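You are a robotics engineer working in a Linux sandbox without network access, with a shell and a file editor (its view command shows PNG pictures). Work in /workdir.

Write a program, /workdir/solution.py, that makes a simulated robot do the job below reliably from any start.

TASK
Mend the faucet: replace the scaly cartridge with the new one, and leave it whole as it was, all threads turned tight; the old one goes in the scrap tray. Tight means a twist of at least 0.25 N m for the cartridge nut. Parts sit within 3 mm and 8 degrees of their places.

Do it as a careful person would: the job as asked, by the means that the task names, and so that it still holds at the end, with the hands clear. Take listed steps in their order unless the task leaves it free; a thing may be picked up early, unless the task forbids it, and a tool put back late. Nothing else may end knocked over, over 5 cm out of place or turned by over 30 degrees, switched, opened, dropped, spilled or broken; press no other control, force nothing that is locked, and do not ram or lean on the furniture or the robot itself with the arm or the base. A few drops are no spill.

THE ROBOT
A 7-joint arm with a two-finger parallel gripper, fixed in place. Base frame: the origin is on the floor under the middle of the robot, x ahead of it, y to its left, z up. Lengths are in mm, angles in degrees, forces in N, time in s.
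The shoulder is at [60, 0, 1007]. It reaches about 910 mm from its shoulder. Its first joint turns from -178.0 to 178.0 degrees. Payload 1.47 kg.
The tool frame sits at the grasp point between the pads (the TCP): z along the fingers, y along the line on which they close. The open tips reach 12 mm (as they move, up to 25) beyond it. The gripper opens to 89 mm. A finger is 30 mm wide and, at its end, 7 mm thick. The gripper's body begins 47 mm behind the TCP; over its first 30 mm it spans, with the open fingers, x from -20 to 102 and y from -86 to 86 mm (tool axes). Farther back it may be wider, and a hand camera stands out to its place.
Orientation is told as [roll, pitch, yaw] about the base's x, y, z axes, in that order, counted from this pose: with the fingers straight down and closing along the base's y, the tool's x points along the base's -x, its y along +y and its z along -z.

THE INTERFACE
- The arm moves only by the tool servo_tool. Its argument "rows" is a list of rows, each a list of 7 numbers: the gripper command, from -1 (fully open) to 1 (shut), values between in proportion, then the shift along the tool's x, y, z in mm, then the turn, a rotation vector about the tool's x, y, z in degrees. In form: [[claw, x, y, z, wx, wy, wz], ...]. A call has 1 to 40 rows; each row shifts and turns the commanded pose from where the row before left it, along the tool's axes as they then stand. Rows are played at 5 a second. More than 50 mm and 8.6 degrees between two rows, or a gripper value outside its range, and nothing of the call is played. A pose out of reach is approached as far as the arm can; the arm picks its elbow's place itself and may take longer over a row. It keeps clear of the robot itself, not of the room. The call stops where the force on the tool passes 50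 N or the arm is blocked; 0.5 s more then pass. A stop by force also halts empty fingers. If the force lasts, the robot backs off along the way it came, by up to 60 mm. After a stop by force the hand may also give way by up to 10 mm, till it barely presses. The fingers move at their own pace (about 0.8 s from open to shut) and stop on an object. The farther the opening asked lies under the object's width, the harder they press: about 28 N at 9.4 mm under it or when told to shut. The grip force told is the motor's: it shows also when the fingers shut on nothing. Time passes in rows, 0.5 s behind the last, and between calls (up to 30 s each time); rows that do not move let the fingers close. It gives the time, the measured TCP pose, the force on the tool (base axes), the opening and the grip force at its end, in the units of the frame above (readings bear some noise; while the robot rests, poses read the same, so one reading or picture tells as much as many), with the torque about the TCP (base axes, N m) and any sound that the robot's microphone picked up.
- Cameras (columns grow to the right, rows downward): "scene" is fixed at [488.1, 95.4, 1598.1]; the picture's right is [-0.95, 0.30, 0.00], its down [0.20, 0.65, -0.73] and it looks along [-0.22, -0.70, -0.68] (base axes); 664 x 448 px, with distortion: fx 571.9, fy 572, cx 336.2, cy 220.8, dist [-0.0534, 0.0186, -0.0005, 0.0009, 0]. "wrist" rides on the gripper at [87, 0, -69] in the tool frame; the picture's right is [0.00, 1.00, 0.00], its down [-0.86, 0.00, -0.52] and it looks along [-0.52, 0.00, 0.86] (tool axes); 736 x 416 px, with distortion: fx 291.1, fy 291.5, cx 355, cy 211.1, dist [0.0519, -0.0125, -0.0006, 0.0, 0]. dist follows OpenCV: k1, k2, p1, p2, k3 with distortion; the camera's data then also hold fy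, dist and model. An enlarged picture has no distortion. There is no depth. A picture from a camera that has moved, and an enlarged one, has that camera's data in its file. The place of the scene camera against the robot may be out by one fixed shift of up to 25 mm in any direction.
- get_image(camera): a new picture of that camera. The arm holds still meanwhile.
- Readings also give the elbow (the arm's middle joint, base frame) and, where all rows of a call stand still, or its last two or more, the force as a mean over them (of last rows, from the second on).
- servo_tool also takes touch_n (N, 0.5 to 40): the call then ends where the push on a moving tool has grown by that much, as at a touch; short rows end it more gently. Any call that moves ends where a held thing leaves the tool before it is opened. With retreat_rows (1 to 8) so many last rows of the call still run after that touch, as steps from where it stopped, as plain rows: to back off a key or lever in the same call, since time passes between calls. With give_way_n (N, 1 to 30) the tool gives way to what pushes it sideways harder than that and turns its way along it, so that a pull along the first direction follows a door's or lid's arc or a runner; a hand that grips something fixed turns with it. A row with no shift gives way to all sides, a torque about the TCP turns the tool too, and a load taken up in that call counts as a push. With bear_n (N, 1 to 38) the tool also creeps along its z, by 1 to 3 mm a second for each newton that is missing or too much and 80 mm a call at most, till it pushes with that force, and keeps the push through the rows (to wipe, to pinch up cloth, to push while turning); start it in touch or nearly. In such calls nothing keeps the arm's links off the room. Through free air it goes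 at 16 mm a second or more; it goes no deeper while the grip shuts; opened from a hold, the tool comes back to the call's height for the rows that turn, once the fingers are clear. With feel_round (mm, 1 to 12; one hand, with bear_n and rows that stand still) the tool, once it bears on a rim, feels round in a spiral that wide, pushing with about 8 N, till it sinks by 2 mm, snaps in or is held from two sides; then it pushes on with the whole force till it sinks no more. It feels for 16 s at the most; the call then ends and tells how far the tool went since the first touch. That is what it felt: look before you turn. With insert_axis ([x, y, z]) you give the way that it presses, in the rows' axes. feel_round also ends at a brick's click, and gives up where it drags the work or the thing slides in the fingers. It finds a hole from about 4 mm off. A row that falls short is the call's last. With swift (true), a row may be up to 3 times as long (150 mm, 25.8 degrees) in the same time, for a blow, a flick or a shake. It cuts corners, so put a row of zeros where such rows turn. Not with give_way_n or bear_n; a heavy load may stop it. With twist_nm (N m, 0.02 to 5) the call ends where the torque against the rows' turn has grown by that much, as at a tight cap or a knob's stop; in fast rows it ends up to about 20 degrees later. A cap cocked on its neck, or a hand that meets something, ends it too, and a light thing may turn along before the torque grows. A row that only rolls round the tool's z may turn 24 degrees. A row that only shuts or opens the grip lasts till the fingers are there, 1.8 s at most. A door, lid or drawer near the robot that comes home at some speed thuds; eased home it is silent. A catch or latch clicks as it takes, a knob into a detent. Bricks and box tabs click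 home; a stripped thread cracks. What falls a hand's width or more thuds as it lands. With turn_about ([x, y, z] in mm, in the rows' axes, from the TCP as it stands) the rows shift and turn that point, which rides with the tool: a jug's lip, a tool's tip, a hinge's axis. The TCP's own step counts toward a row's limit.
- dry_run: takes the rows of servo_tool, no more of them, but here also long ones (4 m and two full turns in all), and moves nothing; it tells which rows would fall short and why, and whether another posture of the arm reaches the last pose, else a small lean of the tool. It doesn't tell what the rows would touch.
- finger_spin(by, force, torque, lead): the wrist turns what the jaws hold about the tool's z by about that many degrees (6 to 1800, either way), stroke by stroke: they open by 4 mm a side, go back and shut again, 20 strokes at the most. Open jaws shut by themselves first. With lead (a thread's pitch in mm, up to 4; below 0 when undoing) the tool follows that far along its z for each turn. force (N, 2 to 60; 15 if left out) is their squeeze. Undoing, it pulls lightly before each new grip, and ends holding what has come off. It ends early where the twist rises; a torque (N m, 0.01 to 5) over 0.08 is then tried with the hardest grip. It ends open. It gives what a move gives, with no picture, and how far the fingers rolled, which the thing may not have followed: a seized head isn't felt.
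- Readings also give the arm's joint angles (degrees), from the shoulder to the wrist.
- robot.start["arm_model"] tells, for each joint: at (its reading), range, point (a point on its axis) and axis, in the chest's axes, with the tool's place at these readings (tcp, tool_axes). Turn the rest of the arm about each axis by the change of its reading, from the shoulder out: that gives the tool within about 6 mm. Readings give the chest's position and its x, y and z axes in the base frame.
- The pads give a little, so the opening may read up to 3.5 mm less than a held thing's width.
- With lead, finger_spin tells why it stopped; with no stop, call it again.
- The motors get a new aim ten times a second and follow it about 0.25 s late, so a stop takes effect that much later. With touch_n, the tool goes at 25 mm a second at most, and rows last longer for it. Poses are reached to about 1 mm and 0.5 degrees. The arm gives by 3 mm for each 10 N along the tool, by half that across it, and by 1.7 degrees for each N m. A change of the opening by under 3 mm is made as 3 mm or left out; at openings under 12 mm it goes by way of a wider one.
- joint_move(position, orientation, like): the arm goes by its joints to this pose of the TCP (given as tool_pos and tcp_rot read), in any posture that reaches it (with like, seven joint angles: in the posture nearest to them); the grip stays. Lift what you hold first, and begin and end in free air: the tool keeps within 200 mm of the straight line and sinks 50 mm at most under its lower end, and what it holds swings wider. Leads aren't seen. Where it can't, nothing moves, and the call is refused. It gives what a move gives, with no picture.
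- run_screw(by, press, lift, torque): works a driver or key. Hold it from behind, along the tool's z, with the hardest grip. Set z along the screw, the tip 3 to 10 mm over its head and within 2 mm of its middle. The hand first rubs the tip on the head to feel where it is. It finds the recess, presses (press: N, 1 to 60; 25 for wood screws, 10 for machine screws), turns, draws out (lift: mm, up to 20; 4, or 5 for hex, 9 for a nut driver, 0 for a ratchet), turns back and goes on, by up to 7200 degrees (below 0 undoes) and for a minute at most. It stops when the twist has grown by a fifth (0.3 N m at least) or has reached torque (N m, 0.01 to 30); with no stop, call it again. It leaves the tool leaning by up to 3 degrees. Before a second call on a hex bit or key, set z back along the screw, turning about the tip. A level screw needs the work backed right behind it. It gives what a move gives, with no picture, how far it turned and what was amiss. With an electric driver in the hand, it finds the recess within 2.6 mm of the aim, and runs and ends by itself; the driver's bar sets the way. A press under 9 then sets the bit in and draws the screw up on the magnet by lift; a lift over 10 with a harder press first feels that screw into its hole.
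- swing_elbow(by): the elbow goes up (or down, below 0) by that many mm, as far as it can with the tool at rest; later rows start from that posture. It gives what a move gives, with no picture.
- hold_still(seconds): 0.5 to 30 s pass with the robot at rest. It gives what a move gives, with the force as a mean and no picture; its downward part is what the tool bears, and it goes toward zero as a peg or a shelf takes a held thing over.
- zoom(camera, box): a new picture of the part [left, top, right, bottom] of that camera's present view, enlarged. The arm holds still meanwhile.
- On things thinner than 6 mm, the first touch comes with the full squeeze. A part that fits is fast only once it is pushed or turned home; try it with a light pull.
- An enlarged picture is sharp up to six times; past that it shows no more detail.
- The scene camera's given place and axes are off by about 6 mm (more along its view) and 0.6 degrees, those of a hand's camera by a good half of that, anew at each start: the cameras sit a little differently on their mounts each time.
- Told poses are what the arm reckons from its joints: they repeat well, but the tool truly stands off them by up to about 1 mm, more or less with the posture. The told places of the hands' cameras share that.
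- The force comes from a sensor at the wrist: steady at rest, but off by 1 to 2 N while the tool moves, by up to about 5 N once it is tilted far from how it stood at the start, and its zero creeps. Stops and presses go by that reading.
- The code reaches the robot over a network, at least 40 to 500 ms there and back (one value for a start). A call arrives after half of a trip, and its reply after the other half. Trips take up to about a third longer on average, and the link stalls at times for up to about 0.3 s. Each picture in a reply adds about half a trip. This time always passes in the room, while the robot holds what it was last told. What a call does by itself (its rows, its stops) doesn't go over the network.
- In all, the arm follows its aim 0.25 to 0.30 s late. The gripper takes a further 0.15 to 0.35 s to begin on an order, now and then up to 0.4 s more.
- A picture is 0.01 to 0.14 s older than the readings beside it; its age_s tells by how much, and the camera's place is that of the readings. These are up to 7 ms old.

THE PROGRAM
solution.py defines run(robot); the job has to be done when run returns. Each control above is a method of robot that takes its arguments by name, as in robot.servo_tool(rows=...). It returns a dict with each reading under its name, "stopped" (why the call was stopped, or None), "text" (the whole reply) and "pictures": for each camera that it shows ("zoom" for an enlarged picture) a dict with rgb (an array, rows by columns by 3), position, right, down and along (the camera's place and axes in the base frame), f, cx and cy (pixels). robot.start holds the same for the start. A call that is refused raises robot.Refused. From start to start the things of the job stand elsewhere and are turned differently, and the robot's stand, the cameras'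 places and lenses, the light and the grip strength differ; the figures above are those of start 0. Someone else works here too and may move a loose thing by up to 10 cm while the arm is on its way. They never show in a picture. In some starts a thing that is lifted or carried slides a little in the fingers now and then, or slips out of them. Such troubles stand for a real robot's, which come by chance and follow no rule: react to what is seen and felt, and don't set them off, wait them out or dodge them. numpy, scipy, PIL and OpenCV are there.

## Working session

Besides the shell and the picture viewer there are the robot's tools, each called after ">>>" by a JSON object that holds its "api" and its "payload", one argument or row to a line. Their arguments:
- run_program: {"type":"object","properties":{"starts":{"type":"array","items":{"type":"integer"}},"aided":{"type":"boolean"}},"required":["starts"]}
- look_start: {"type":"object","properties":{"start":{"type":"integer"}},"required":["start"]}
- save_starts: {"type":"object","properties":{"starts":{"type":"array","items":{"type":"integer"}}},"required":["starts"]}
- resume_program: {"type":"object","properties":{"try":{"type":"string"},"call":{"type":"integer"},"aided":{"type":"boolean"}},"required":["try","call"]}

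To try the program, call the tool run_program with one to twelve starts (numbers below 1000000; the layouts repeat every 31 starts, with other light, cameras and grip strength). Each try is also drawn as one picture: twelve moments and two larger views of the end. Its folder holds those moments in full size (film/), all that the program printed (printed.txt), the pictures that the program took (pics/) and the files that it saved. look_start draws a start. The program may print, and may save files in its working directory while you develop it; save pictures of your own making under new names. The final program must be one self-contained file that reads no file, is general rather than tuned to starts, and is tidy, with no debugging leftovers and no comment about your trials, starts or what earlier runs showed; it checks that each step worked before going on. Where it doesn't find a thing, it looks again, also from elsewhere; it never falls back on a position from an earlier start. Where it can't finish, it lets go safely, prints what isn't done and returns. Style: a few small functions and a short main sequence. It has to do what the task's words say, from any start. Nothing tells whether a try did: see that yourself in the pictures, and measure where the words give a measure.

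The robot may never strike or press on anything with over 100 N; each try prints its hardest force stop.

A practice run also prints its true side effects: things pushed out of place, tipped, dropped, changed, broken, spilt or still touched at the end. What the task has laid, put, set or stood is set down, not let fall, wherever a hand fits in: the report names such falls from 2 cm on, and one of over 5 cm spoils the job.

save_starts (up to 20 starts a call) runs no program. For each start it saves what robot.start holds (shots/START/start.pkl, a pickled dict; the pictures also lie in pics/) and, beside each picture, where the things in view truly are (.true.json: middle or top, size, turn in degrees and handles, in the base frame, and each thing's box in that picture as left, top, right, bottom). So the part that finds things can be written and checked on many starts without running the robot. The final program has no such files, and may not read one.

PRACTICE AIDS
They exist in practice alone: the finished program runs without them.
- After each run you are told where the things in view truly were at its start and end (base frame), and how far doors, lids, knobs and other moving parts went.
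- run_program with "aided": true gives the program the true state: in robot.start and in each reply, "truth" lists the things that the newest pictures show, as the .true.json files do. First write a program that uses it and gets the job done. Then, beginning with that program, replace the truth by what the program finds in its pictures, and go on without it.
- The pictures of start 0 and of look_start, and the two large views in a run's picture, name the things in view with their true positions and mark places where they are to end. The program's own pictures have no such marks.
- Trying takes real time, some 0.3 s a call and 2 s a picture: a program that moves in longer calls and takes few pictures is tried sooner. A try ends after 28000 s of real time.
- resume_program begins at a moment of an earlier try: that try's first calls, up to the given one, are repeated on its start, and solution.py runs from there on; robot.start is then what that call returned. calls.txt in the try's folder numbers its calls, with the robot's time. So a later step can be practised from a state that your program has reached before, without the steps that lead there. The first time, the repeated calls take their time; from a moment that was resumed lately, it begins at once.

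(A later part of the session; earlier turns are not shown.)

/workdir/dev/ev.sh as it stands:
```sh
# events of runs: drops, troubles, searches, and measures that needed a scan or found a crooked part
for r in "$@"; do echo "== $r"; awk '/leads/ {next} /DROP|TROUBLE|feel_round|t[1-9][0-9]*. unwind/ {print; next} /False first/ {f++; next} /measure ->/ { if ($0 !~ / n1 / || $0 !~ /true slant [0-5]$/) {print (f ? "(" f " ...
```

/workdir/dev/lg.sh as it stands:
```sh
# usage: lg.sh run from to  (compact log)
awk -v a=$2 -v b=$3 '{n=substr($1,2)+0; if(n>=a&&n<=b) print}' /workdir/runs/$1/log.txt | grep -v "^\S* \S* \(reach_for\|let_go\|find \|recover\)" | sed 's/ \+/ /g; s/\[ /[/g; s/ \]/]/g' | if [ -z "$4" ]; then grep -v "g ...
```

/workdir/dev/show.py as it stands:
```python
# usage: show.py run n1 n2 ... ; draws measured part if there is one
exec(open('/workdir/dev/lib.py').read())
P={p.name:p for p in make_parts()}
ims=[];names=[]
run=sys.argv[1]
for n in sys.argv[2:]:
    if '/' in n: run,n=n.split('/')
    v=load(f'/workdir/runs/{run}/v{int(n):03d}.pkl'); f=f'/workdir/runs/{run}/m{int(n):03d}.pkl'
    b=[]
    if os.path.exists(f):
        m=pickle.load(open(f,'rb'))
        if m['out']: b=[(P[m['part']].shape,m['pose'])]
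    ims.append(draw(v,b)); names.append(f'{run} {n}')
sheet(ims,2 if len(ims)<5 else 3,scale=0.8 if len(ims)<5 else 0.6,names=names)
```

>>> {"api": "run_program", "payload": {
  "starts": [29,41,42,43,44,45,46,47,48,49,50,51],
  "aided": true
}}

```text
start 29: the program ran to its end; ended at 529 s after 219 calls; force stops 0; side effects: none; picture: runs/029_start29/film.png
truly, at the start (base frame, mm): new cartridge middle [380.0, -302.0, 860.0], turned 139.0 degrees; faucet handle middle [493.0, -334.0, 983.0], turned -135.0 degrees; cover ring middle [470.0, -357.0, 960.0], turned -135.0 degrees; mixer scrap top [341.0, -534.0, 824.0], turned -103.0 degrees; spare faucet body middle [491.0, -337.0, 886.0], turned -135.0 degrees
truly, at the end (base frame, mm): faucet handle middle [493.0, -334.0, 984.0], turned -134.0 degrees; cover ring middle [470.0, -357.0, 960.0], turned -126.0 degrees; scaly cartridge middle [339.0, -533.0, 864.0], turned -166.0 degrees; mixer scrap top [341.0, -534.0, 824.0], turned -103.0 degrees; scrap tray middle [341.0, -534.0, 831.0], turned -103.0 degrees; towel tongs middle [507.0, -514.0, 828.0], turned -135.0 degrees; sprung arm of the tongs middle [516.0, -543.0, 828.0], turned to 12.0 degrees (shut 0.0, open 12.0); hair dryer middle [585.0, -685.0, 853.0], turned -135.0 degrees; spare faucet body middle [490.0, -337.0, 886.0], turned -134.0 degrees
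truly, parts that move: sprung arm of the tongs turns from 0 (shut) to 12 (open) degrees: 12 at the start, 12 to 12 on the way, 12 at the end; straightener arm turns from -9 (shut) to 0 (open) degrees: -9 at the start, -9 to -9 on the way, -9 at the end; hair dryer switch slides from 0 (shut) to 18 (open) mm: 0 at the start, 0 to 0 on the way, 0 at the end
The faucet is mended and the old cartridge is in the scrap tray.
0 troubles

start 41: the program ran to its end; ended at 678 s after 303 calls; force stops 0; side effects: none; picture: runs/029_start41/film.png
truly, at the start (base frame, mm): new cartridge middle [528.0, -299.0, 860.0], turned 138.0 degrees; faucet handle middle [599.0, -369.0, 983.0], turned -135.0 degrees; cover ring middle [576.0, -392.0, 960.0], turned -135.0 degrees; mixer scrap top [442.0, -493.0, 824.0], turned -173.0 degrees
truly, at the end (base frame, mm): new cartridge middle [576.0, -393.0, 950.0], turned 139.0 degrees; faucet handle middle [692.0, -275.0, 834.0], turned -135.0 degrees; cover ring middle [576.0, -393.0, 960.0], turned -147.0 degrees; scaly cartridge middle [444.0, -494.0, 864.0], turned -157.0 degrees; mixer scrap top [442.0, -493.0, 824.0], turned -173.0 degrees; spare faucet body middle [596.0, -372.0, 886.0], turned -135.0 degrees; lipstick cap middle [757.0, -431.0, 871.0], turned -135.0 degrees; lipstick middle [757.0, -431.0, 853.0], turned -135.0 degrees; makeup sponge middle [817.0, -392.0, 834.0]; towel tongs middle [613.0, -549.0, 828.0], turned -135.0 degrees; wax pot middle [932.0, -327.0, 864.0], turned -155.0 degrees; face cream lid middle [891.0, -495.0, 866.0], turned -135.0 degrees; face cream jar middle [891.0, -495.0, 844.0], turned -135.0 degrees; sprung arm of the tongs middle [622.0, -578.0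, 828.0], turned to 12.0 degrees (shut 0.0, open 12.0); scrap tray middle [442.0, -493.0, 831.0], turned -173.0 degrees; right bench drawer middle [610.0, -465.0, 669.0], slid to 0.0 (shut 0.0, open 400.0)
truly, parts that move: sprung arm of the tongs turns from 0 (shut) to 12 (open) degrees: 12 at the start, 12 to 12 on the way, 12 at the end; straightener arm turns from -9 (shut) to 0 (open) degrees: -9 at the start, -9 to -9 on the way, -9 at the end; makeup mirror head turns from 0 (shut) to 35 (open) degrees: -0 at the start, -0 to -0 on the way, -0 at the end; right bench drawer slides from 0 (shut) to 400 (open) mm: 0 at the start, 0 to 0 on the way, 0 at the end; hair dryer switch slides from 0 (shut) to 18 (open) mm: 0 at the start, 0 to 0 on the way, 0 at the end
Stopped: there is no room to grip the handle. Not done: put the handle on; see that the old cartridge is still in the tray
13 troubles

start 42: the program ran to its end; ended at 562 s after 220 calls; force stops 0; side effects: none; picture: runs/029_start42/film.png
truly, at the start (base frame, mm): new cartridge middle [432.0, -376.0, 860.0], turned 132.0 degrees; faucet handle middle [529.0, -440.0, 983.0], turned -135.0 degrees; cover ring middle [506.0, -463.0, 960.0], turned -135.0 degrees; mixer scrap top [355.0, -566.0, 824.0], turned -165.0 degrees
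truly, at the end (base frame, mm): faucet handle middle [528.0, -440.0, 983.0], turned -135.0 degrees; cover ring middle [506.0, -463.0, 960.0], turned 166.0 degrees; scaly cartridge middle [356.0, -567.0, 864.0], turned -152.0 degrees; mixer scrap top [355.0, -566.0, 824.0], turned -165.0 degrees; scrap tray middle [355.0, -566.0, 831.0], turned -165.0 degrees; spare faucet body middle [526.0, -443.0, 886.0], turned -135.0 degrees; towel tongs middle [542.0, -620.0, 828.0], turned -135.0 degrees; sprung arm of the tongs middle [551.0, -649.0, 828.0], turned to 12.0 degrees (shut 0.0, open 12.0); hair dryer middle [621.0, -791.0, 853.0], turned -135.0 degrees; lipstick cap middle [686.0, -502.0, 871.0], turned -135.0 degrees; lipstick middle [686.0, -502.0, 853.0], turned -135.0 degrees; hair dryer switch middle [588.0, -832.0, 872.0], slid to 0.0 (shut 0.0, open 18.0); right bench drawer middle [539.0, -536.0, 669.0], slid to 0.0 (shut 0.0, open 400.0); makeup sponge middle [746.0, -463.0, 834.0]; straightener arm middle [759.0, -681.0, 872.0], turned to -9.0 degrees (shut -9.0, open 0.0)
truly, parts that move: sprung arm of the tongs turns from 0 (shut) to 12 (open) degrees: 12 at the start, 12 to 12 on the way, 12 at the end; straightener arm turns from -9 (shut) to 0 (open) degrees: -9 at the start, -9 to -9 on the way, -9 at the end; right bench drawer slides from 0 (shut) to 400 (open) mm: 0 at the start, 0 to 0 on the way, 0 at the end; hair dryer switch slides from 0 (shut) to 18 (open) mm: 0 at the start, 0 to 0 on the way, 0 at the end
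The faucet is mended and the old cartridge is in the scrap tray.
0 troubles

start 43: the program ran to its end; ended at 597 s after 222 calls; force stops 0; side effects: none; picture: runs/029_start43/film.png
truly, at the start (base frame, mm): new cartridge middle [393.0, -424.0, 860.0], turned 108.0 degrees; faucet handle middle [564.0, -405.0, 983.0], turned -135.0 degrees; cover ring middle [541.0, -428.0, 960.0], turned -135.0 degrees; mixer scrap top [468.0, -575.0, 824.0], turned 27.0 degrees
truly, at the end (base frame, mm): faucet handle middle [564.0, -404.0, 983.0], turned -134.0 degrees; cover ring middle [541.0, -428.0, 960.0], turned -146.0 degrees; scaly cartridge middle [467.0, -576.0, 864.0], turned -144.0 degrees; mixer scrap top [468.0, -575.0, 824.0], turned 27.0 degrees; scrap tray middle [468.0, -575.0, 831.0], turned 27.0 degrees; towel tongs middle [578.0, -585.0, 828.0], turned -135.0 degrees; sprung arm of the tongs middle [586.0, -614.0, 828.0], turned to 12.0 degrees (shut 0.0, open 12.0); spare faucet body middle [561.0, -407.0, 886.0], turned -135.0 degrees; hair dryer middle [656.0, -756.0, 853.0], turned -135.0 degrees; hair dryer switch middle [624.0, -797.0, 872.0], slid to 0.0 (shut 0.0, open 18.0); lipstick cap middle [721.0, -467.0, 871.0], turned -135.0 degrees; lipstick middle [721.0, -467.0, 853.0], turned -135.0 degrees; straightener arm middle [794.0, -646.0, 872.0], turned to -9.0 degrees (shut -9.0, open 0.0); right bench drawer middle [575.0, -500.0, 669.0], slid to 0.0 (shut 0.0, open 400.0); makeup sponge middle [781.0, -428.0, 834.0]; hair straightener middle [808.0, -659.0, 837.0], turned -135.0 degrees
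truly, parts that move: sprung arm of the tongs turns from 0 (shut) to 12 (open) degrees: 12 at the start, 12 to 12 on the way, 12 at the end; straightener arm turns from -9 (shut) to 0 (open) degrees: -9 at the start, -9 to -9 on the way, -9 at the end; right bench drawer slides from 0 (shut) to 400 (open) mm: 0 at the start, 0 to 0 on the way, 0 at the end; hair dryer switch slides from 0 (shut) to 18 (open) mm: 0 at the start, 0 to 0 on the way, 0 at the end
The faucet is mended and the old cartridge is in the scrap tray.
0 troubles

start 44: the program ran to its end; ended at 608 s after 226 calls; force stops 0; side effects: none; picture: runs/029_start44/film.png
truly, at the start (base frame, mm): new cartridge middle [237.0, -427.0, 860.0], turned 94.0 degrees; faucet handle middle [387.0, -440.0, 983.0], turned -135.0 degrees; cover ring middle [364.0, -463.0, 960.0], turned -135.0 degrees; mixer scrap top [175.0, -551.0, 824.0], turned -110.0 degrees; scrap tray middle [175.0, -551.0, 831.0], turned -110.0 degrees
truly, at the end (base frame, mm): faucet handle middle [387.0, -440.0, 983.0], turned -134.0 degrees; cover ring middle [364.0, -463.0, 960.0], turned -140.0 degrees; scaly cartridge middle [173.0, -548.0, 864.0], turned -153.0 degrees; mixer scrap top [175.0, -551.0, 824.0], turned -110.0 degrees; scrap tray middle [175.0, -551.0, 831.0], turned -110.0 degrees; spare faucet body middle [384.0, -443.0, 886.0], turned -135.0 degrees; towel tongs middle [401.0, -620.0, 828.0], turned -135.0 degrees; sprung arm of the tongs middle [409.0, -649.0, 828.0], turned to 12.0 degrees (shut 0.0, open 12.0); hair dryer middle [479.0, -791.0, 853.0], turned -135.0 degrees
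truly, parts that move: sprung arm of the tongs turns from 0 (shut) to 12 (open) degrees: 12 at the start, 12 to 12 on the way, 12 at the end; straightener arm turns from -9 (shut) to 0 (open) degrees: -9 at the start, -9 to -9 on the way, -9 at the end; hair dryer switch slides from 0 (shut) to 18 (open) mm: 0 at the start, 0 to 0 on the way, 0 at the end; makeup mirror head turns from 0 (shut) to 35 (open) degrees: -0 at the start, -0 to -0 on the way, -0 at the end
The faucet is mended and the old cartridge is in the scrap tray.
0 troubles

start 45: the program ran to its end; ended at 610 s after 223 calls; force stops 0; side effects: none; picture: runs/029_start45/film.png
truly, at the start (base frame, mm): new cartridge middle [381.0, -335.0, 860.0], turned -62.0 degrees; faucet handle middle [529.0, -299.0, 983.0], turned -135.0 degrees; cover ring middle [506.0, -322.0, 960.0], turned -135.0 degrees; mixer scrap top [363.0, -470.0, 824.0], turned -66.0 degrees; spare faucet body middle [526.0, -301.0, 886.0], turned -135.0 degrees
truly, at the end (base frame, mm): faucet handle middle [529.0, -299.0, 983.0], turned -135.0 degrees; cover ring middle [505.0, -322.0, 960.0], turned -136.0 degrees; scaly cartridge middle [364.0, -470.0, 864.0], turned -160.0 degrees; mixer scrap top [363.0, -470.0, 824.0], turned -66.0 degrees; scrap tray middle [363.0, -470.0, 831.0], turned -66.0 degrees; towel tongs middle [542.0, -479.0, 828.0], turned -135.0 degrees; sprung arm of the tongs middle [551.0, -508.0, 828.0], turned to 12.0 degrees (shut 0.0, open 12.0); spare faucet body middle [526.0, -301.0, 886.0], turned -135.0 degrees; hair dryer middle [621.0, -650.0, 853.0], turned -135.0 degrees; hair dryer switch middle [588.0, -691.0, 872.0], slid to 0.0 (shut 0.0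, open 18.0)
truly, parts that move: sprung arm of the tongs turns from 0 (shut) to 12 (open) degrees: 12 at the start, 12 to 12 on the way, 12 at the end; straightener arm turns from -9 (shut) to 0 (open) degrees: -9 at the start, -9 to -9 on the way, -9 at the end; makeup mirror head turns from 0 (shut) to 35 (open) degrees: -0 at the start, -0 to -0 on the way, -0 at the end; hair dryer switch slides from 0 (shut) to 18 (open) mm: 0 at the start, 0 to 0 on the way, 0 at the end
The faucet is mended and the old cartridge is in the scrap tray.
0 troubles

start 46: the program ran to its end; ended at 556 s after 231 calls; force stops 0; side effects: none; picture: runs/029_start46/film.png
truly, at the start (base frame, mm): new cartridge middle [432.0, -477.0, 860.0], turned -171.0 degrees; faucet handle middle [564.0, -405.0, 983.0], turned -135.0 degrees; cover ring middle [541.0, -428.0, 960.0], turned -135.0 degrees; mixer scrap top [332.0, -517.0, 824.0], turned 48.0 degrees
truly, at the end (base frame, mm): faucet handle middle [563.0, -404.0, 984.0], turned -135.0 degrees; cover ring middle [541.0, -428.0, 960.0], turned 114.0 degrees; scaly cartridge middle [330.0, -517.0, 864.0], turned -167.0 degrees; mixer scrap top [332.0, -517.0, 824.0], turned 48.0 degrees; scrap tray middle [332.0, -517.0, 831.0], turned 48.0 degrees; spare faucet body middle [561.0, -407.0, 886.0], turned -135.0 degrees
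truly, parts that move: sprung arm of the tongs turns from 0 (shut) to 12 (open) degrees: 12 at the start, 12 to 12 on the way, 12 at the end; hair dryer switch slides from 0 (shut) to 18 (open) mm: 0 at the start, 0 to 0 on the way, 0 at the end; straightener arm turns from -9 (shut) to 0 (open) degrees: -9 at the start, -9 to -9 on the way, -9 at the end; makeup mirror head turns from 0 (shut) to 35 (open) degrees: -0 at the start, -0 to -0 on the way, -0 at the end
The faucet is mended and the old cartridge is in the scrap tray.
0 troubles

start 47: the program ran to its end; ended at 616 s after 259 calls; force stops 0; side effects: none; picture: runs/029_start47/film.png
truly, at the start (base frame, mm): new cartridge middle [389.0, -489.0, 860.0], turned 119.0 degrees; faucet handle middle [529.0, -440.0, 983.0], turned -135.0 degrees; cover ring middle [506.0, -463.0, 960.0], turned -135.0 degrees; mixer scrap top [367.0, -667.0, 824.0], turned -122.0 degrees
truly, at the end (base frame, mm): faucet handle middle [529.0, -440.0, 983.0], turned -135.0 degrees; cover ring middle [506.0, -463.0, 960.0], turned -143.0 degrees; scaly cartridge middle [375.0, -669.0, 864.0], turned -157.0 degrees; mixer scrap top [367.0, -667.0, 824.0], turned -122.0 degrees; scrap tray middle [367.0, -667.0, 831.0], turned -122.0 degrees; sprung arm of the tongs middle [551.0, -649.0, 828.0], turned to 12.0 degrees (shut 0.0, open 12.0); towel tongs middle [542.0, -620.0, 828.0], turned -135.0 degrees; hair dryer middle [621.0, -791.0, 853.0], turned -135.0 degrees; spare faucet body middle [526.0, -443.0, 886.0], turned -135.0 degrees; lipstick cap middle [686.0, -502.0, 871.0], turned -135.0 degrees; lipstick middle [686.0, -502.0, 853.0], turned -135.0 degrees; straightener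 arm middle [759.0, -681.0, 872.0], turned to -9.0 degrees (shut -9.0, open 0.0); hair straightener middle [773.0, -695.0, 837.0], turned -135.0 degrees
truly, parts that move: sprung arm of the tongs turns from 0 (shut) to 12 (open) degrees: 12 at the start, 12 to 12 on the way, 12 at the end; straightener arm turns from -9 (shut) to 0 (open) degrees: -9 at the start, -9 to -9 on the way, -9 at the end; hair dryer switch slides from 0 (shut) to 18 (open) mm: 0 at the start, 0 to 0 on the way, 0 at the end
The faucet is mended and the old cartridge is in the scrap tray.
2 troubles

start 48: the program ran to its end; ended at 535 s after 221 calls; force stops 0; side effects: none; picture: runs/029_start48/film.png
truly, at the start (base frame, mm): new cartridge middle [364.0, -413.0, 860.0], turned 146.0 degrees; faucet handle middle [493.0, -334.0, 983.0], turned -135.0 degrees; cover ring middle [470.0, -357.0, 960.0], turned -135.0 degrees; mixer scrap top [319.0, -524.0, 824.0], turned -127.0 degrees; spare faucet body middle [491.0, -337.0, 886.0], turned -135.0 degrees
truly, at the end (base frame, mm): faucet handle middle [493.0, -334.0, 983.0], turned -135.0 degrees; cover ring middle [470.0, -357.0, 960.0], turned -124.0 degrees; scaly cartridge middle [319.0, -524.0, 864.0], turned -153.0 degrees; mixer scrap top [319.0, -524.0, 824.0], turned -127.0 degrees; scrap tray middle [319.0, -524.0, 831.0], turned -127.0 degrees; towel tongs middle [507.0, -514.0, 828.0], turned -135.0 degrees; sprung arm of the tongs middle [516.0, -543.0, 828.0], turned to 12.0 degrees (shut 0.0, open 12.0); spare faucet body middle [491.0, -337.0, 886.0], turned -135.0 degrees; hair dryer middle [585.0, -685.0, 853.0], turned -135.0 degrees; hair dryer switch middle [553.0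, -726.0, 872.0], slid to 0.0 (shut 0.0, open 18.0)
truly, parts that move: sprung arm of the tongs turns from 0 (shut) to 12 (open) degrees: 12 at the start, 12 to 12 on the way, 12 at the end; straightener arm turns from -9 (shut) to 0 (open) degrees: -9 at the start, -9 to -9 on the way, -9 at the end; hair dryer switch slides from 0 (shut) to 18 (open) mm: 0 at the start, 0 to 0 on the way, 0 at the end
The faucet is mended and the old cartridge is in the scrap tray.
0 troubles

start 49: the program ran to its end; ended at 546 s after 220 calls; force stops 0; side effects: none; picture: runs/029_start49/film.png
truly, at the start (base frame, mm): new cartridge middle [309.0, -478.0, 860.0], turned 35.0 degrees; faucet handle middle [458.0, -511.0, 983.0], turned -135.0 degrees; cover ring middle [435.0, -534.0, 960.0], turned -135.0 degrees; mixer scrap top [313.0, -636.0, 824.0], turned 66.0 degrees; spare faucet body middle [455.0, -514.0, 886.0], turned -135.0 degrees; scrap tray middle [313.0, -636.0, 831.0], turned 66.0 degrees
truly, at the end (base frame, mm): faucet handle middle [458.0, -510.0, 984.0], turned -135.0 degrees; cover ring middle [435.0, -534.0, 960.0], turned -145.0 degrees; scaly cartridge middle [309.0, -637.0, 864.0], turned -158.0 degrees; mixer scrap top [313.0, -636.0, 824.0], turned 66.0 degrees; scrap tray middle [313.0, -636.0, 831.0], turned 66.0 degrees; spare faucet body middle [455.0, -513.0, 886.0], turned -135.0 degrees; towel tongs middle [472.0, -691.0, 828.0], turned -135.0 degrees; sprung arm of the tongs middle [480.0, -720.0, 828.0], turned to 12.0 degrees (shut 0.0, open 12.0); hair dryer middle [550.0, -862.0, 853.0], turned -135.0 degrees; hair dryer switch middle [518.0, -903.0, 872.0], slid to 0.0 (shut 0.0, open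 18.0)
truly, parts that move: sprung arm of the tongs turns from 0 (shut) to 12 (open) degrees: 12 at the start, 12 to 12 on the way, 12 at the end; straightener arm turns from -9 (shut) to 0 (open) degrees: -9 at the start, -9 to -9 on the way, -9 at the end; makeup mirror head turns from 0 (shut) to 35 (open) degrees: -0 at the start, -0 to -0 on the way, -0 at the end; hair dryer switch slides from 0 (shut) to 18 (open) mm: 0 at the start, 0 to 0 on the way, 0 at the end
The faucet is mended and the old cartridge is in the scrap tray.
0 troubles

start 50: the program ran to its end; ended at 525 s after 219 calls; force stops 0; side effects: none; picture: runs/029_start50/film.png
truly, at the start (base frame, mm): new cartridge middle [429.0, -394.0, 860.0], turned 110.0 degrees; faucet handle middle [564.0, -405.0, 983.0], turned -135.0 degrees; cover ring middle [541.0, -428.0, 960.0], turned -135.0 degrees; mixer scrap top [339.0, -541.0, 824.0], turned -154.0 degrees
truly, at the end (base frame, mm): faucet handle middle [563.0, -404.0, 983.0], turned -135.0 degrees; cover ring middle [541.0, -428.0, 960.0], turned -175.0 degrees; scaly cartridge middle [341.0, -542.0, 864.0], turned -153.0 degrees; mixer scrap top [339.0, -541.0, 824.0], turned -154.0 degrees; scrap tray middle [339.0, -541.0, 831.0], turned -154.0 degrees; spare faucet body middle [561.0, -407.0, 886.0], turned -135.0 degrees; towel tongs middle [578.0, -585.0, 828.0], turned -135.0 degrees; sprung arm of the tongs middle [586.0, -614.0, 828.0], turned to 12.0 degrees (shut 0.0, open 12.0); hair dryer middle [656.0, -756.0, 853.0], turned -135.0 degrees; hair dryer switch middle [624.0, -797.0, 872.0], slid to 0.0 (shut 0.0, open 18.0); lipstick cap middle [721.0, -467.0, 871.0], turned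 -135.0 degrees; right bench drawer middle [575.0, -500.0, 669.0], slid to 0.0 (shut 0.0, open 400.0); lipstick middle [721.0, -467.0, 853.0], turned -135.0 degrees
truly, parts that move: sprung arm of the tongs turns from 0 (shut) to 12 (open) degrees: 12 at the start, 12 to 12 on the way, 12 at the end; straightener arm turns from -9 (shut) to 0 (open) degrees: -9 at the start, -9 to -9 on the way, -9 at the end; right bench drawer slides from 0 (shut) to 400 (open) mm: 0 at the start, 0 to 0 on the way, 0 at the end; hair dryer switch slides from 0 (shut) to 18 (open) mm: 0 at the start, 0 to 0 on the way, 0 at the end
The faucet is mended and the old cartridge is in the scrap tray.
0 troubles

start 51: the program ran to its end; ended at 616 s after 224 calls; force stops 0; side effects: none; picture: runs/029_start51/film.png
truly, at the start (base frame, mm): new cartridge middle [341.0, -453.0, 860.0], turned -145.0 degrees; faucet handle middle [493.0, -405.0, 983.0], turned -135.0 degrees; cover ring middle [470.0, -428.0, 960.0], turned -135.0 degrees; mixer scrap top [375.0, -566.0, 824.0], turned -65.0 degrees
truly, at the end (base frame, mm): faucet handle middle [493.0, -404.0, 983.0], turned -134.0 degrees; cover ring middle [470.0, -428.0, 960.0], turned -78.0 degrees; scaly cartridge middle [375.0, -566.0, 864.0], turned -149.0 degrees; mixer scrap top [375.0, -566.0, 824.0], turned -65.0 degrees; scrap tray middle [375.0, -566.0, 831.0], turned -65.0 degrees; towel tongs middle [507.0, -585.0, 828.0], turned -135.0 degrees; sprung arm of the tongs middle [516.0, -614.0, 828.0], turned to 12.0 degrees (shut 0.0, open 12.0); spare faucet body middle [490.0, -407.0, 886.0], turned -135.0 degrees; hair dryer middle [585.0, -756.0, 853.0], turned -135.0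 degrees; hair dryer switch middle [553.0, -797.0, 872.0], slid to 0.0 (shut 0.0, open 18.0); lipstick cap middle [651.0, -467.0, 871.0], turned -135.0 degrees; lipstick middle [651.0, -467.0, 853.0], turned -135.0 degrees; right bench drawer middle [504.0, -500.0, 669.0], slid to 0.0 (shut 0.0, open 400.0); straightener arm middle [724.0, -646.0, 872.0], turned to -9.0 degrees (shut -9.0, open 0.0); makeup sponge middle [711.0, -428.0, 834.0]; hair straightener middle [737.0, -659.0, 837.0], turned -135.0 degrees
truly, parts that move: sprung arm of the tongs turns from 0 (shut) to 12 (open) degrees: 12 at the start, 12 to 12 on the way, 12 at the end; straightener arm turns from -9 (shut) to 0 (open) degrees: -9 at the start, -9 to -9 on the way, -9 at the end; makeup mirror head turns from 0 (shut) to 35 (open) degrees: -0 at the start, -0 to -0 on the way, -0 at the end; right bench drawer slides from 0 (shut) to 400 (open) mm: 0 at the start, 0 to 0 on the way, 0 at the end; hair dryer switch slides from 0 (shut) to 18 (open) mm: 0 at the start, 0 to 0 on the way, 0 at the end
The faucet is mended and the old cartridge is in the scrap tray.
0 troubles
```

```bash
cd /workdir; sh dev/ev.sh 029_start41 | head -12; sh dev/ev.sh 029_start47 | head -14; n=$(grep -m1 TROUBLE runs/029_start41/log.txt | sed 's/\[\([0-9]*\).*/\1/'); sh dev/lg.sh 029_start41 $((n-14)) $((n+1)) all | cut -c1-170
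```

```text
== 029_start41
[90] !! go: the cartridge nut slipped out of the fingers
(1 misses) [96] cartridge nut v96 True first 0.21 best 0.50 n29 [-16. 36.1 57.4] slant 105.5 yaw 68 | err [-33.9 13.8 -91.9] true slant 21
[97] cartridge nut v97 True first 0.28 best 0.86 n29 [-2.2 1.8 149.9] slant 21.3 yaw 70 | err [0.3 -0.5 0.7] true slant 21
(2 misses) [105] cartridge nut v105 True first 0.93 best 0.93 n1 [-3.1 1. 149.7] slant 21.6 yaw 69 | err [-0. -0.6 0.5] true slant 21
[111] cartridge nut v111 True first 0.89 best 0.89 n1 HELD lean -0.1 [-19.4 6. 192.7] slant 21.2 yaw 70 | err [0.9 -0.7 0.5] true slant 21
[226] !! go: the handle slipped out of the fingers
[242] handle v242 True first 0.46 best 0.83 n15 HELD lean 17.6 [169.2 49.4 22.3] slant 18.2 yaw 54 | err [-0.1 1. -0.3] true slant 17
[244] !! go: the handle slipped out of the fingers
[250] handle v250 True first 0.62 best 0.62 n29 [133.1 1.2 12.7] slant 4.2 yaw 47 | err [0.2 -1.1 -4.1] true slant 0
[255] !! reach_for: there is no room to grip the handle
[260] !! reach_for: there is no room to grip the handle
== 029_start47
(1 misses) [37] new cartridge v37 True first 0.15 best 0.81 n29 [-100.8 63.7 39.] slant 0.3 yaw 0 | err [-0.1 -1.5 -1.1] true slant 0
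[38] new cartridge v38 True first 0.13 best 0.80 n29 [-100.8 63.7 39.1] slant 0.3 yaw 0 | err [-0. -1.4 -0.9] true slant 0
[106] old cartridge v106 True first 0.59 best 0.59 n29 [0.1 0.4 129.2] slant 0.1 yaw 45 | err [-1.6 -0.4 -1.1] true slant 0
[112] !! go: the old cartridge slipped out of the fingers
(1 misses) [119] old cartridge v119 True first 0.61 best 0.61 n29 [-0.1 0.4 137.3] slant 1.2 yaw 45 | err [-0.1 -1.3 7.3] true slant 0
(2 misses) [125] old cartridge v125 True first 0.56 best 0.59 n29 [-0.2 0.1 129.9] slant 0.1 yaw 45 | err [-0.3 -0.7 -0.4] true slant 0
[131] !! go: the old cartridge slipped out of the fingers
(1 misses) [138] old cartridge v138 True first 0.60 best 0.61 n29 [-0.4 0.3 135.8] slant 1.2 yaw 45 | err [-0.8 -1.4 5.8] true slant 0
(2 misses) [144] old cartridge v144 True first 0.58 best 0.58 n29 [-0.1 0.1 129.5] slant 0.1 yaw 45 | err [-1.1 -1. -0.8] true slant 0
[158] old cartridge v158 True first 0.26 best 0.75 n29 [-237.9 -52.1 42.3] slant 0.5 yaw 25 | err [-1. -0.2 -2.] true slant 0
[210] cartridge nut v210 True first 0.36 best 0.90 n29 [-0.2 0.8 131.4] slant 0.5 yaw -131 | err [-1.8 -0.2 -1.9] true slant 0
[77 t111] measure -> the cover ring v77 True first 0.91 best 0.91 n1 [-83.9 106.6 8.7] slant 0.7 yaw 29 | err [0.6 -1.4 0.4] true slant 0
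[77 t111] persist =========== take_off the cartridge nut
[78 t115] go -> 10 [-0.3 -0.1 182.4] sw 52 err [-0.2 0.2 0.4 0.1 0. 0.1] F [0.0, 0.1, -0.2] w 79.2 J [-37 39 -1 55 0 85 -53] 
[80 t116] track_faucet -> True [576.66 -393.62 819.72] 45.5
[81 t116] measure_faucet -> 0.77 [577.07 -392.78 819.77] 45.5
[81 t116] measure -> the cartridge nut v81 True first 0.92 best 0.92 n1 [-0. -0.1 133.1] slant 0.6 yaw 76 | err [1.1 -0.8 -0.2] true slant 0
[81 t116] take the cartridge nut
[83 t120] go -> 2 [-0.3 -0.5 183.5] sw 53 err [0.2 0.5 0.3 -0. -0.3 -0.1] F [0.2, 0.0, -0.2] w 52.0 J [-37 39 0 56 0 84 -53] 
[84 t122] go -> 1 [-0.6 0.2 157.3] sw 53 err [-0.4 0.1 -0.2 -0.4 0. -0.1] F [0.2, 0.2, 0.0] w 52.0 J [-37 37 0 64 0 79 -53] 
[87 t226] spin -> it has come off its thread and is still held [577.6, -391.7, 988.6] 
[90 t230] TROUBLE in go: the cartridge nut slipped out of the fingers
```

```bash
cd /workdir && sh dev/lg.sh 029_start41 216 256 all | grep -v "leads\|track_\|False first" | sed 's/ err \[[^]]*\] F/ F/; s/ J \[[^]]*\]//' | cut -c1-150; ls runs/029_start41/v2[2-5]*.pkl | sed 's/.*\/v//; s/.pkl//' | tr '\n' ' '; python dev/show.py 029_start41 242 249 255 029_start47/106 125 210
```

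```text
[216 t535] go -> 13 [192.6 38.3 68.4] sw 59 F [0.6, -0.1, 0.4] w 31.2 
[218 t537] measure -> the handle v218 True first 0.86 best 0.86 n1 [193. 38.3 16.] slant 0.9 yaw 38 | err [1.5 1. 1.1] true slant 0
[218 t537] take the handle
[220 t540] go -> 2 [193.5 38.5 68.6] sw 59 F [0.6, -0.1, 0.4] w 59.6 
[221 t542] go -> 1 [191.9 38.5 26.7] sw 59 F [0.5, -0.1, 0.4] w 59.6 
[223 t545] go -> 1 [191.9 38.4 35.8] sw 59 F [0.6, -0.1, -0.1] w 43.6 
[223 t545] mount 
[224 t545] measure -> the handle v224 True first 0.81 best 0.81 n1 HELD lean -0.4 [192.4 38. 24.2] slant 0.7 yaw 39 | err [0.2 0.5 0.4] true slant 0
[226 t550] TROUBLE in go: the handle slipped out of the fingers
[228 t553] go -> 2 [174.3 35. 161.5] sw 61 F [0.7, 0.0, 0.1] w 38.8 
[230 t559] go -> 10 [162. 61.7 230.2] sw -0 F [0.3, -0.3, 0.6] w 88.8 
[232 t559] measure -> the handle v232 True first 0.66 best 0.66 n1 [170.1 48.4 13.7] slant 5.4 yaw 55 | err [0. -0.7 -3.4] true slant 0
[233 t559] measure -> the handle v233 True first 0.63 best 0.63 n1 [172.5 49.2 8.] slant 170.2 yaw 54 | err [1.1 1.3 -1.2] true slant 0
[234 t572] go -> 12 [171.1 48.9 66.1] sw 77 F [0.4, -0.1, 0.4] w 88.8 
[236 t574] measure -> the handle v236 True first 0.84 best 0.84 n1 [171.7 49.7 15.5] slant 0.8 yaw 53 | err [0.9 1. 0.6] true slant 0
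[236 t574] take the handle
[238 t576] go -> 2 [172. 50.1 67.3] sw 75 F [0.4, -0.2, 0.4] w 60.0 
[239 t579] go -> 1 [171.8 49.5 25.7] sw 75 F [0.4, 0.0, 0.2] w 60.0 
[241 t583] go -> 1 [171.9 49.6 35.7] sw 75 F [0.3, -0.1, -0.3] w 43.6 
[241 t583] mount 
[242 t583] measure -> the handle v242 True first 0.46 best 0.83 n15 HELD lean 17.6 [169.2 49.4 22.3] slant 18.2 yaw 54 | err [-0.1 1. -0.3] true slant
[244 t588] TROUBLE in go: the handle slipped out of the fingers
[246 t592] go -> 2 [132.6 0.6 176.] sw 71 F [0.7, 0.0, 0.4] w 38.8 
[248 t596] go -> 11 [134.9 29. 230.3] sw -0 F [0.3, -0.1, 0.7] w 88.8 
[250 t596] measure -> the handle v250 True first 0.62 best 0.62 n29 [133.1 1.2 12.7] slant 4.2 yaw 47 | err [0.2 -1.1 -4.1] true slant 0
[251 t596] measure -> the handle v251 True first 0.64 best 0.64 n1 [135.1 2.3 7.] slant 171.4 yaw 46 | err [0.9 0.9 -3.3] true slant 0
[253 t613] go -> 11 [134. 1. 63.7] sw 73 F [0.4, 0.0, 0.5] w 88.8 
[255 t614] measure -> the handle v255 True first 0.81 best 0.81 n1 [134.4 2.5 15.6] slant 0.8 yaw 46 | err [0.6 0.6 0.8] true slant 0
[255 t614] take the handle
[255 t614] TROUBLE in reach_for: there is no room to grip the handle
224 231 232 233 236 242 249 250 251 252 255 
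```

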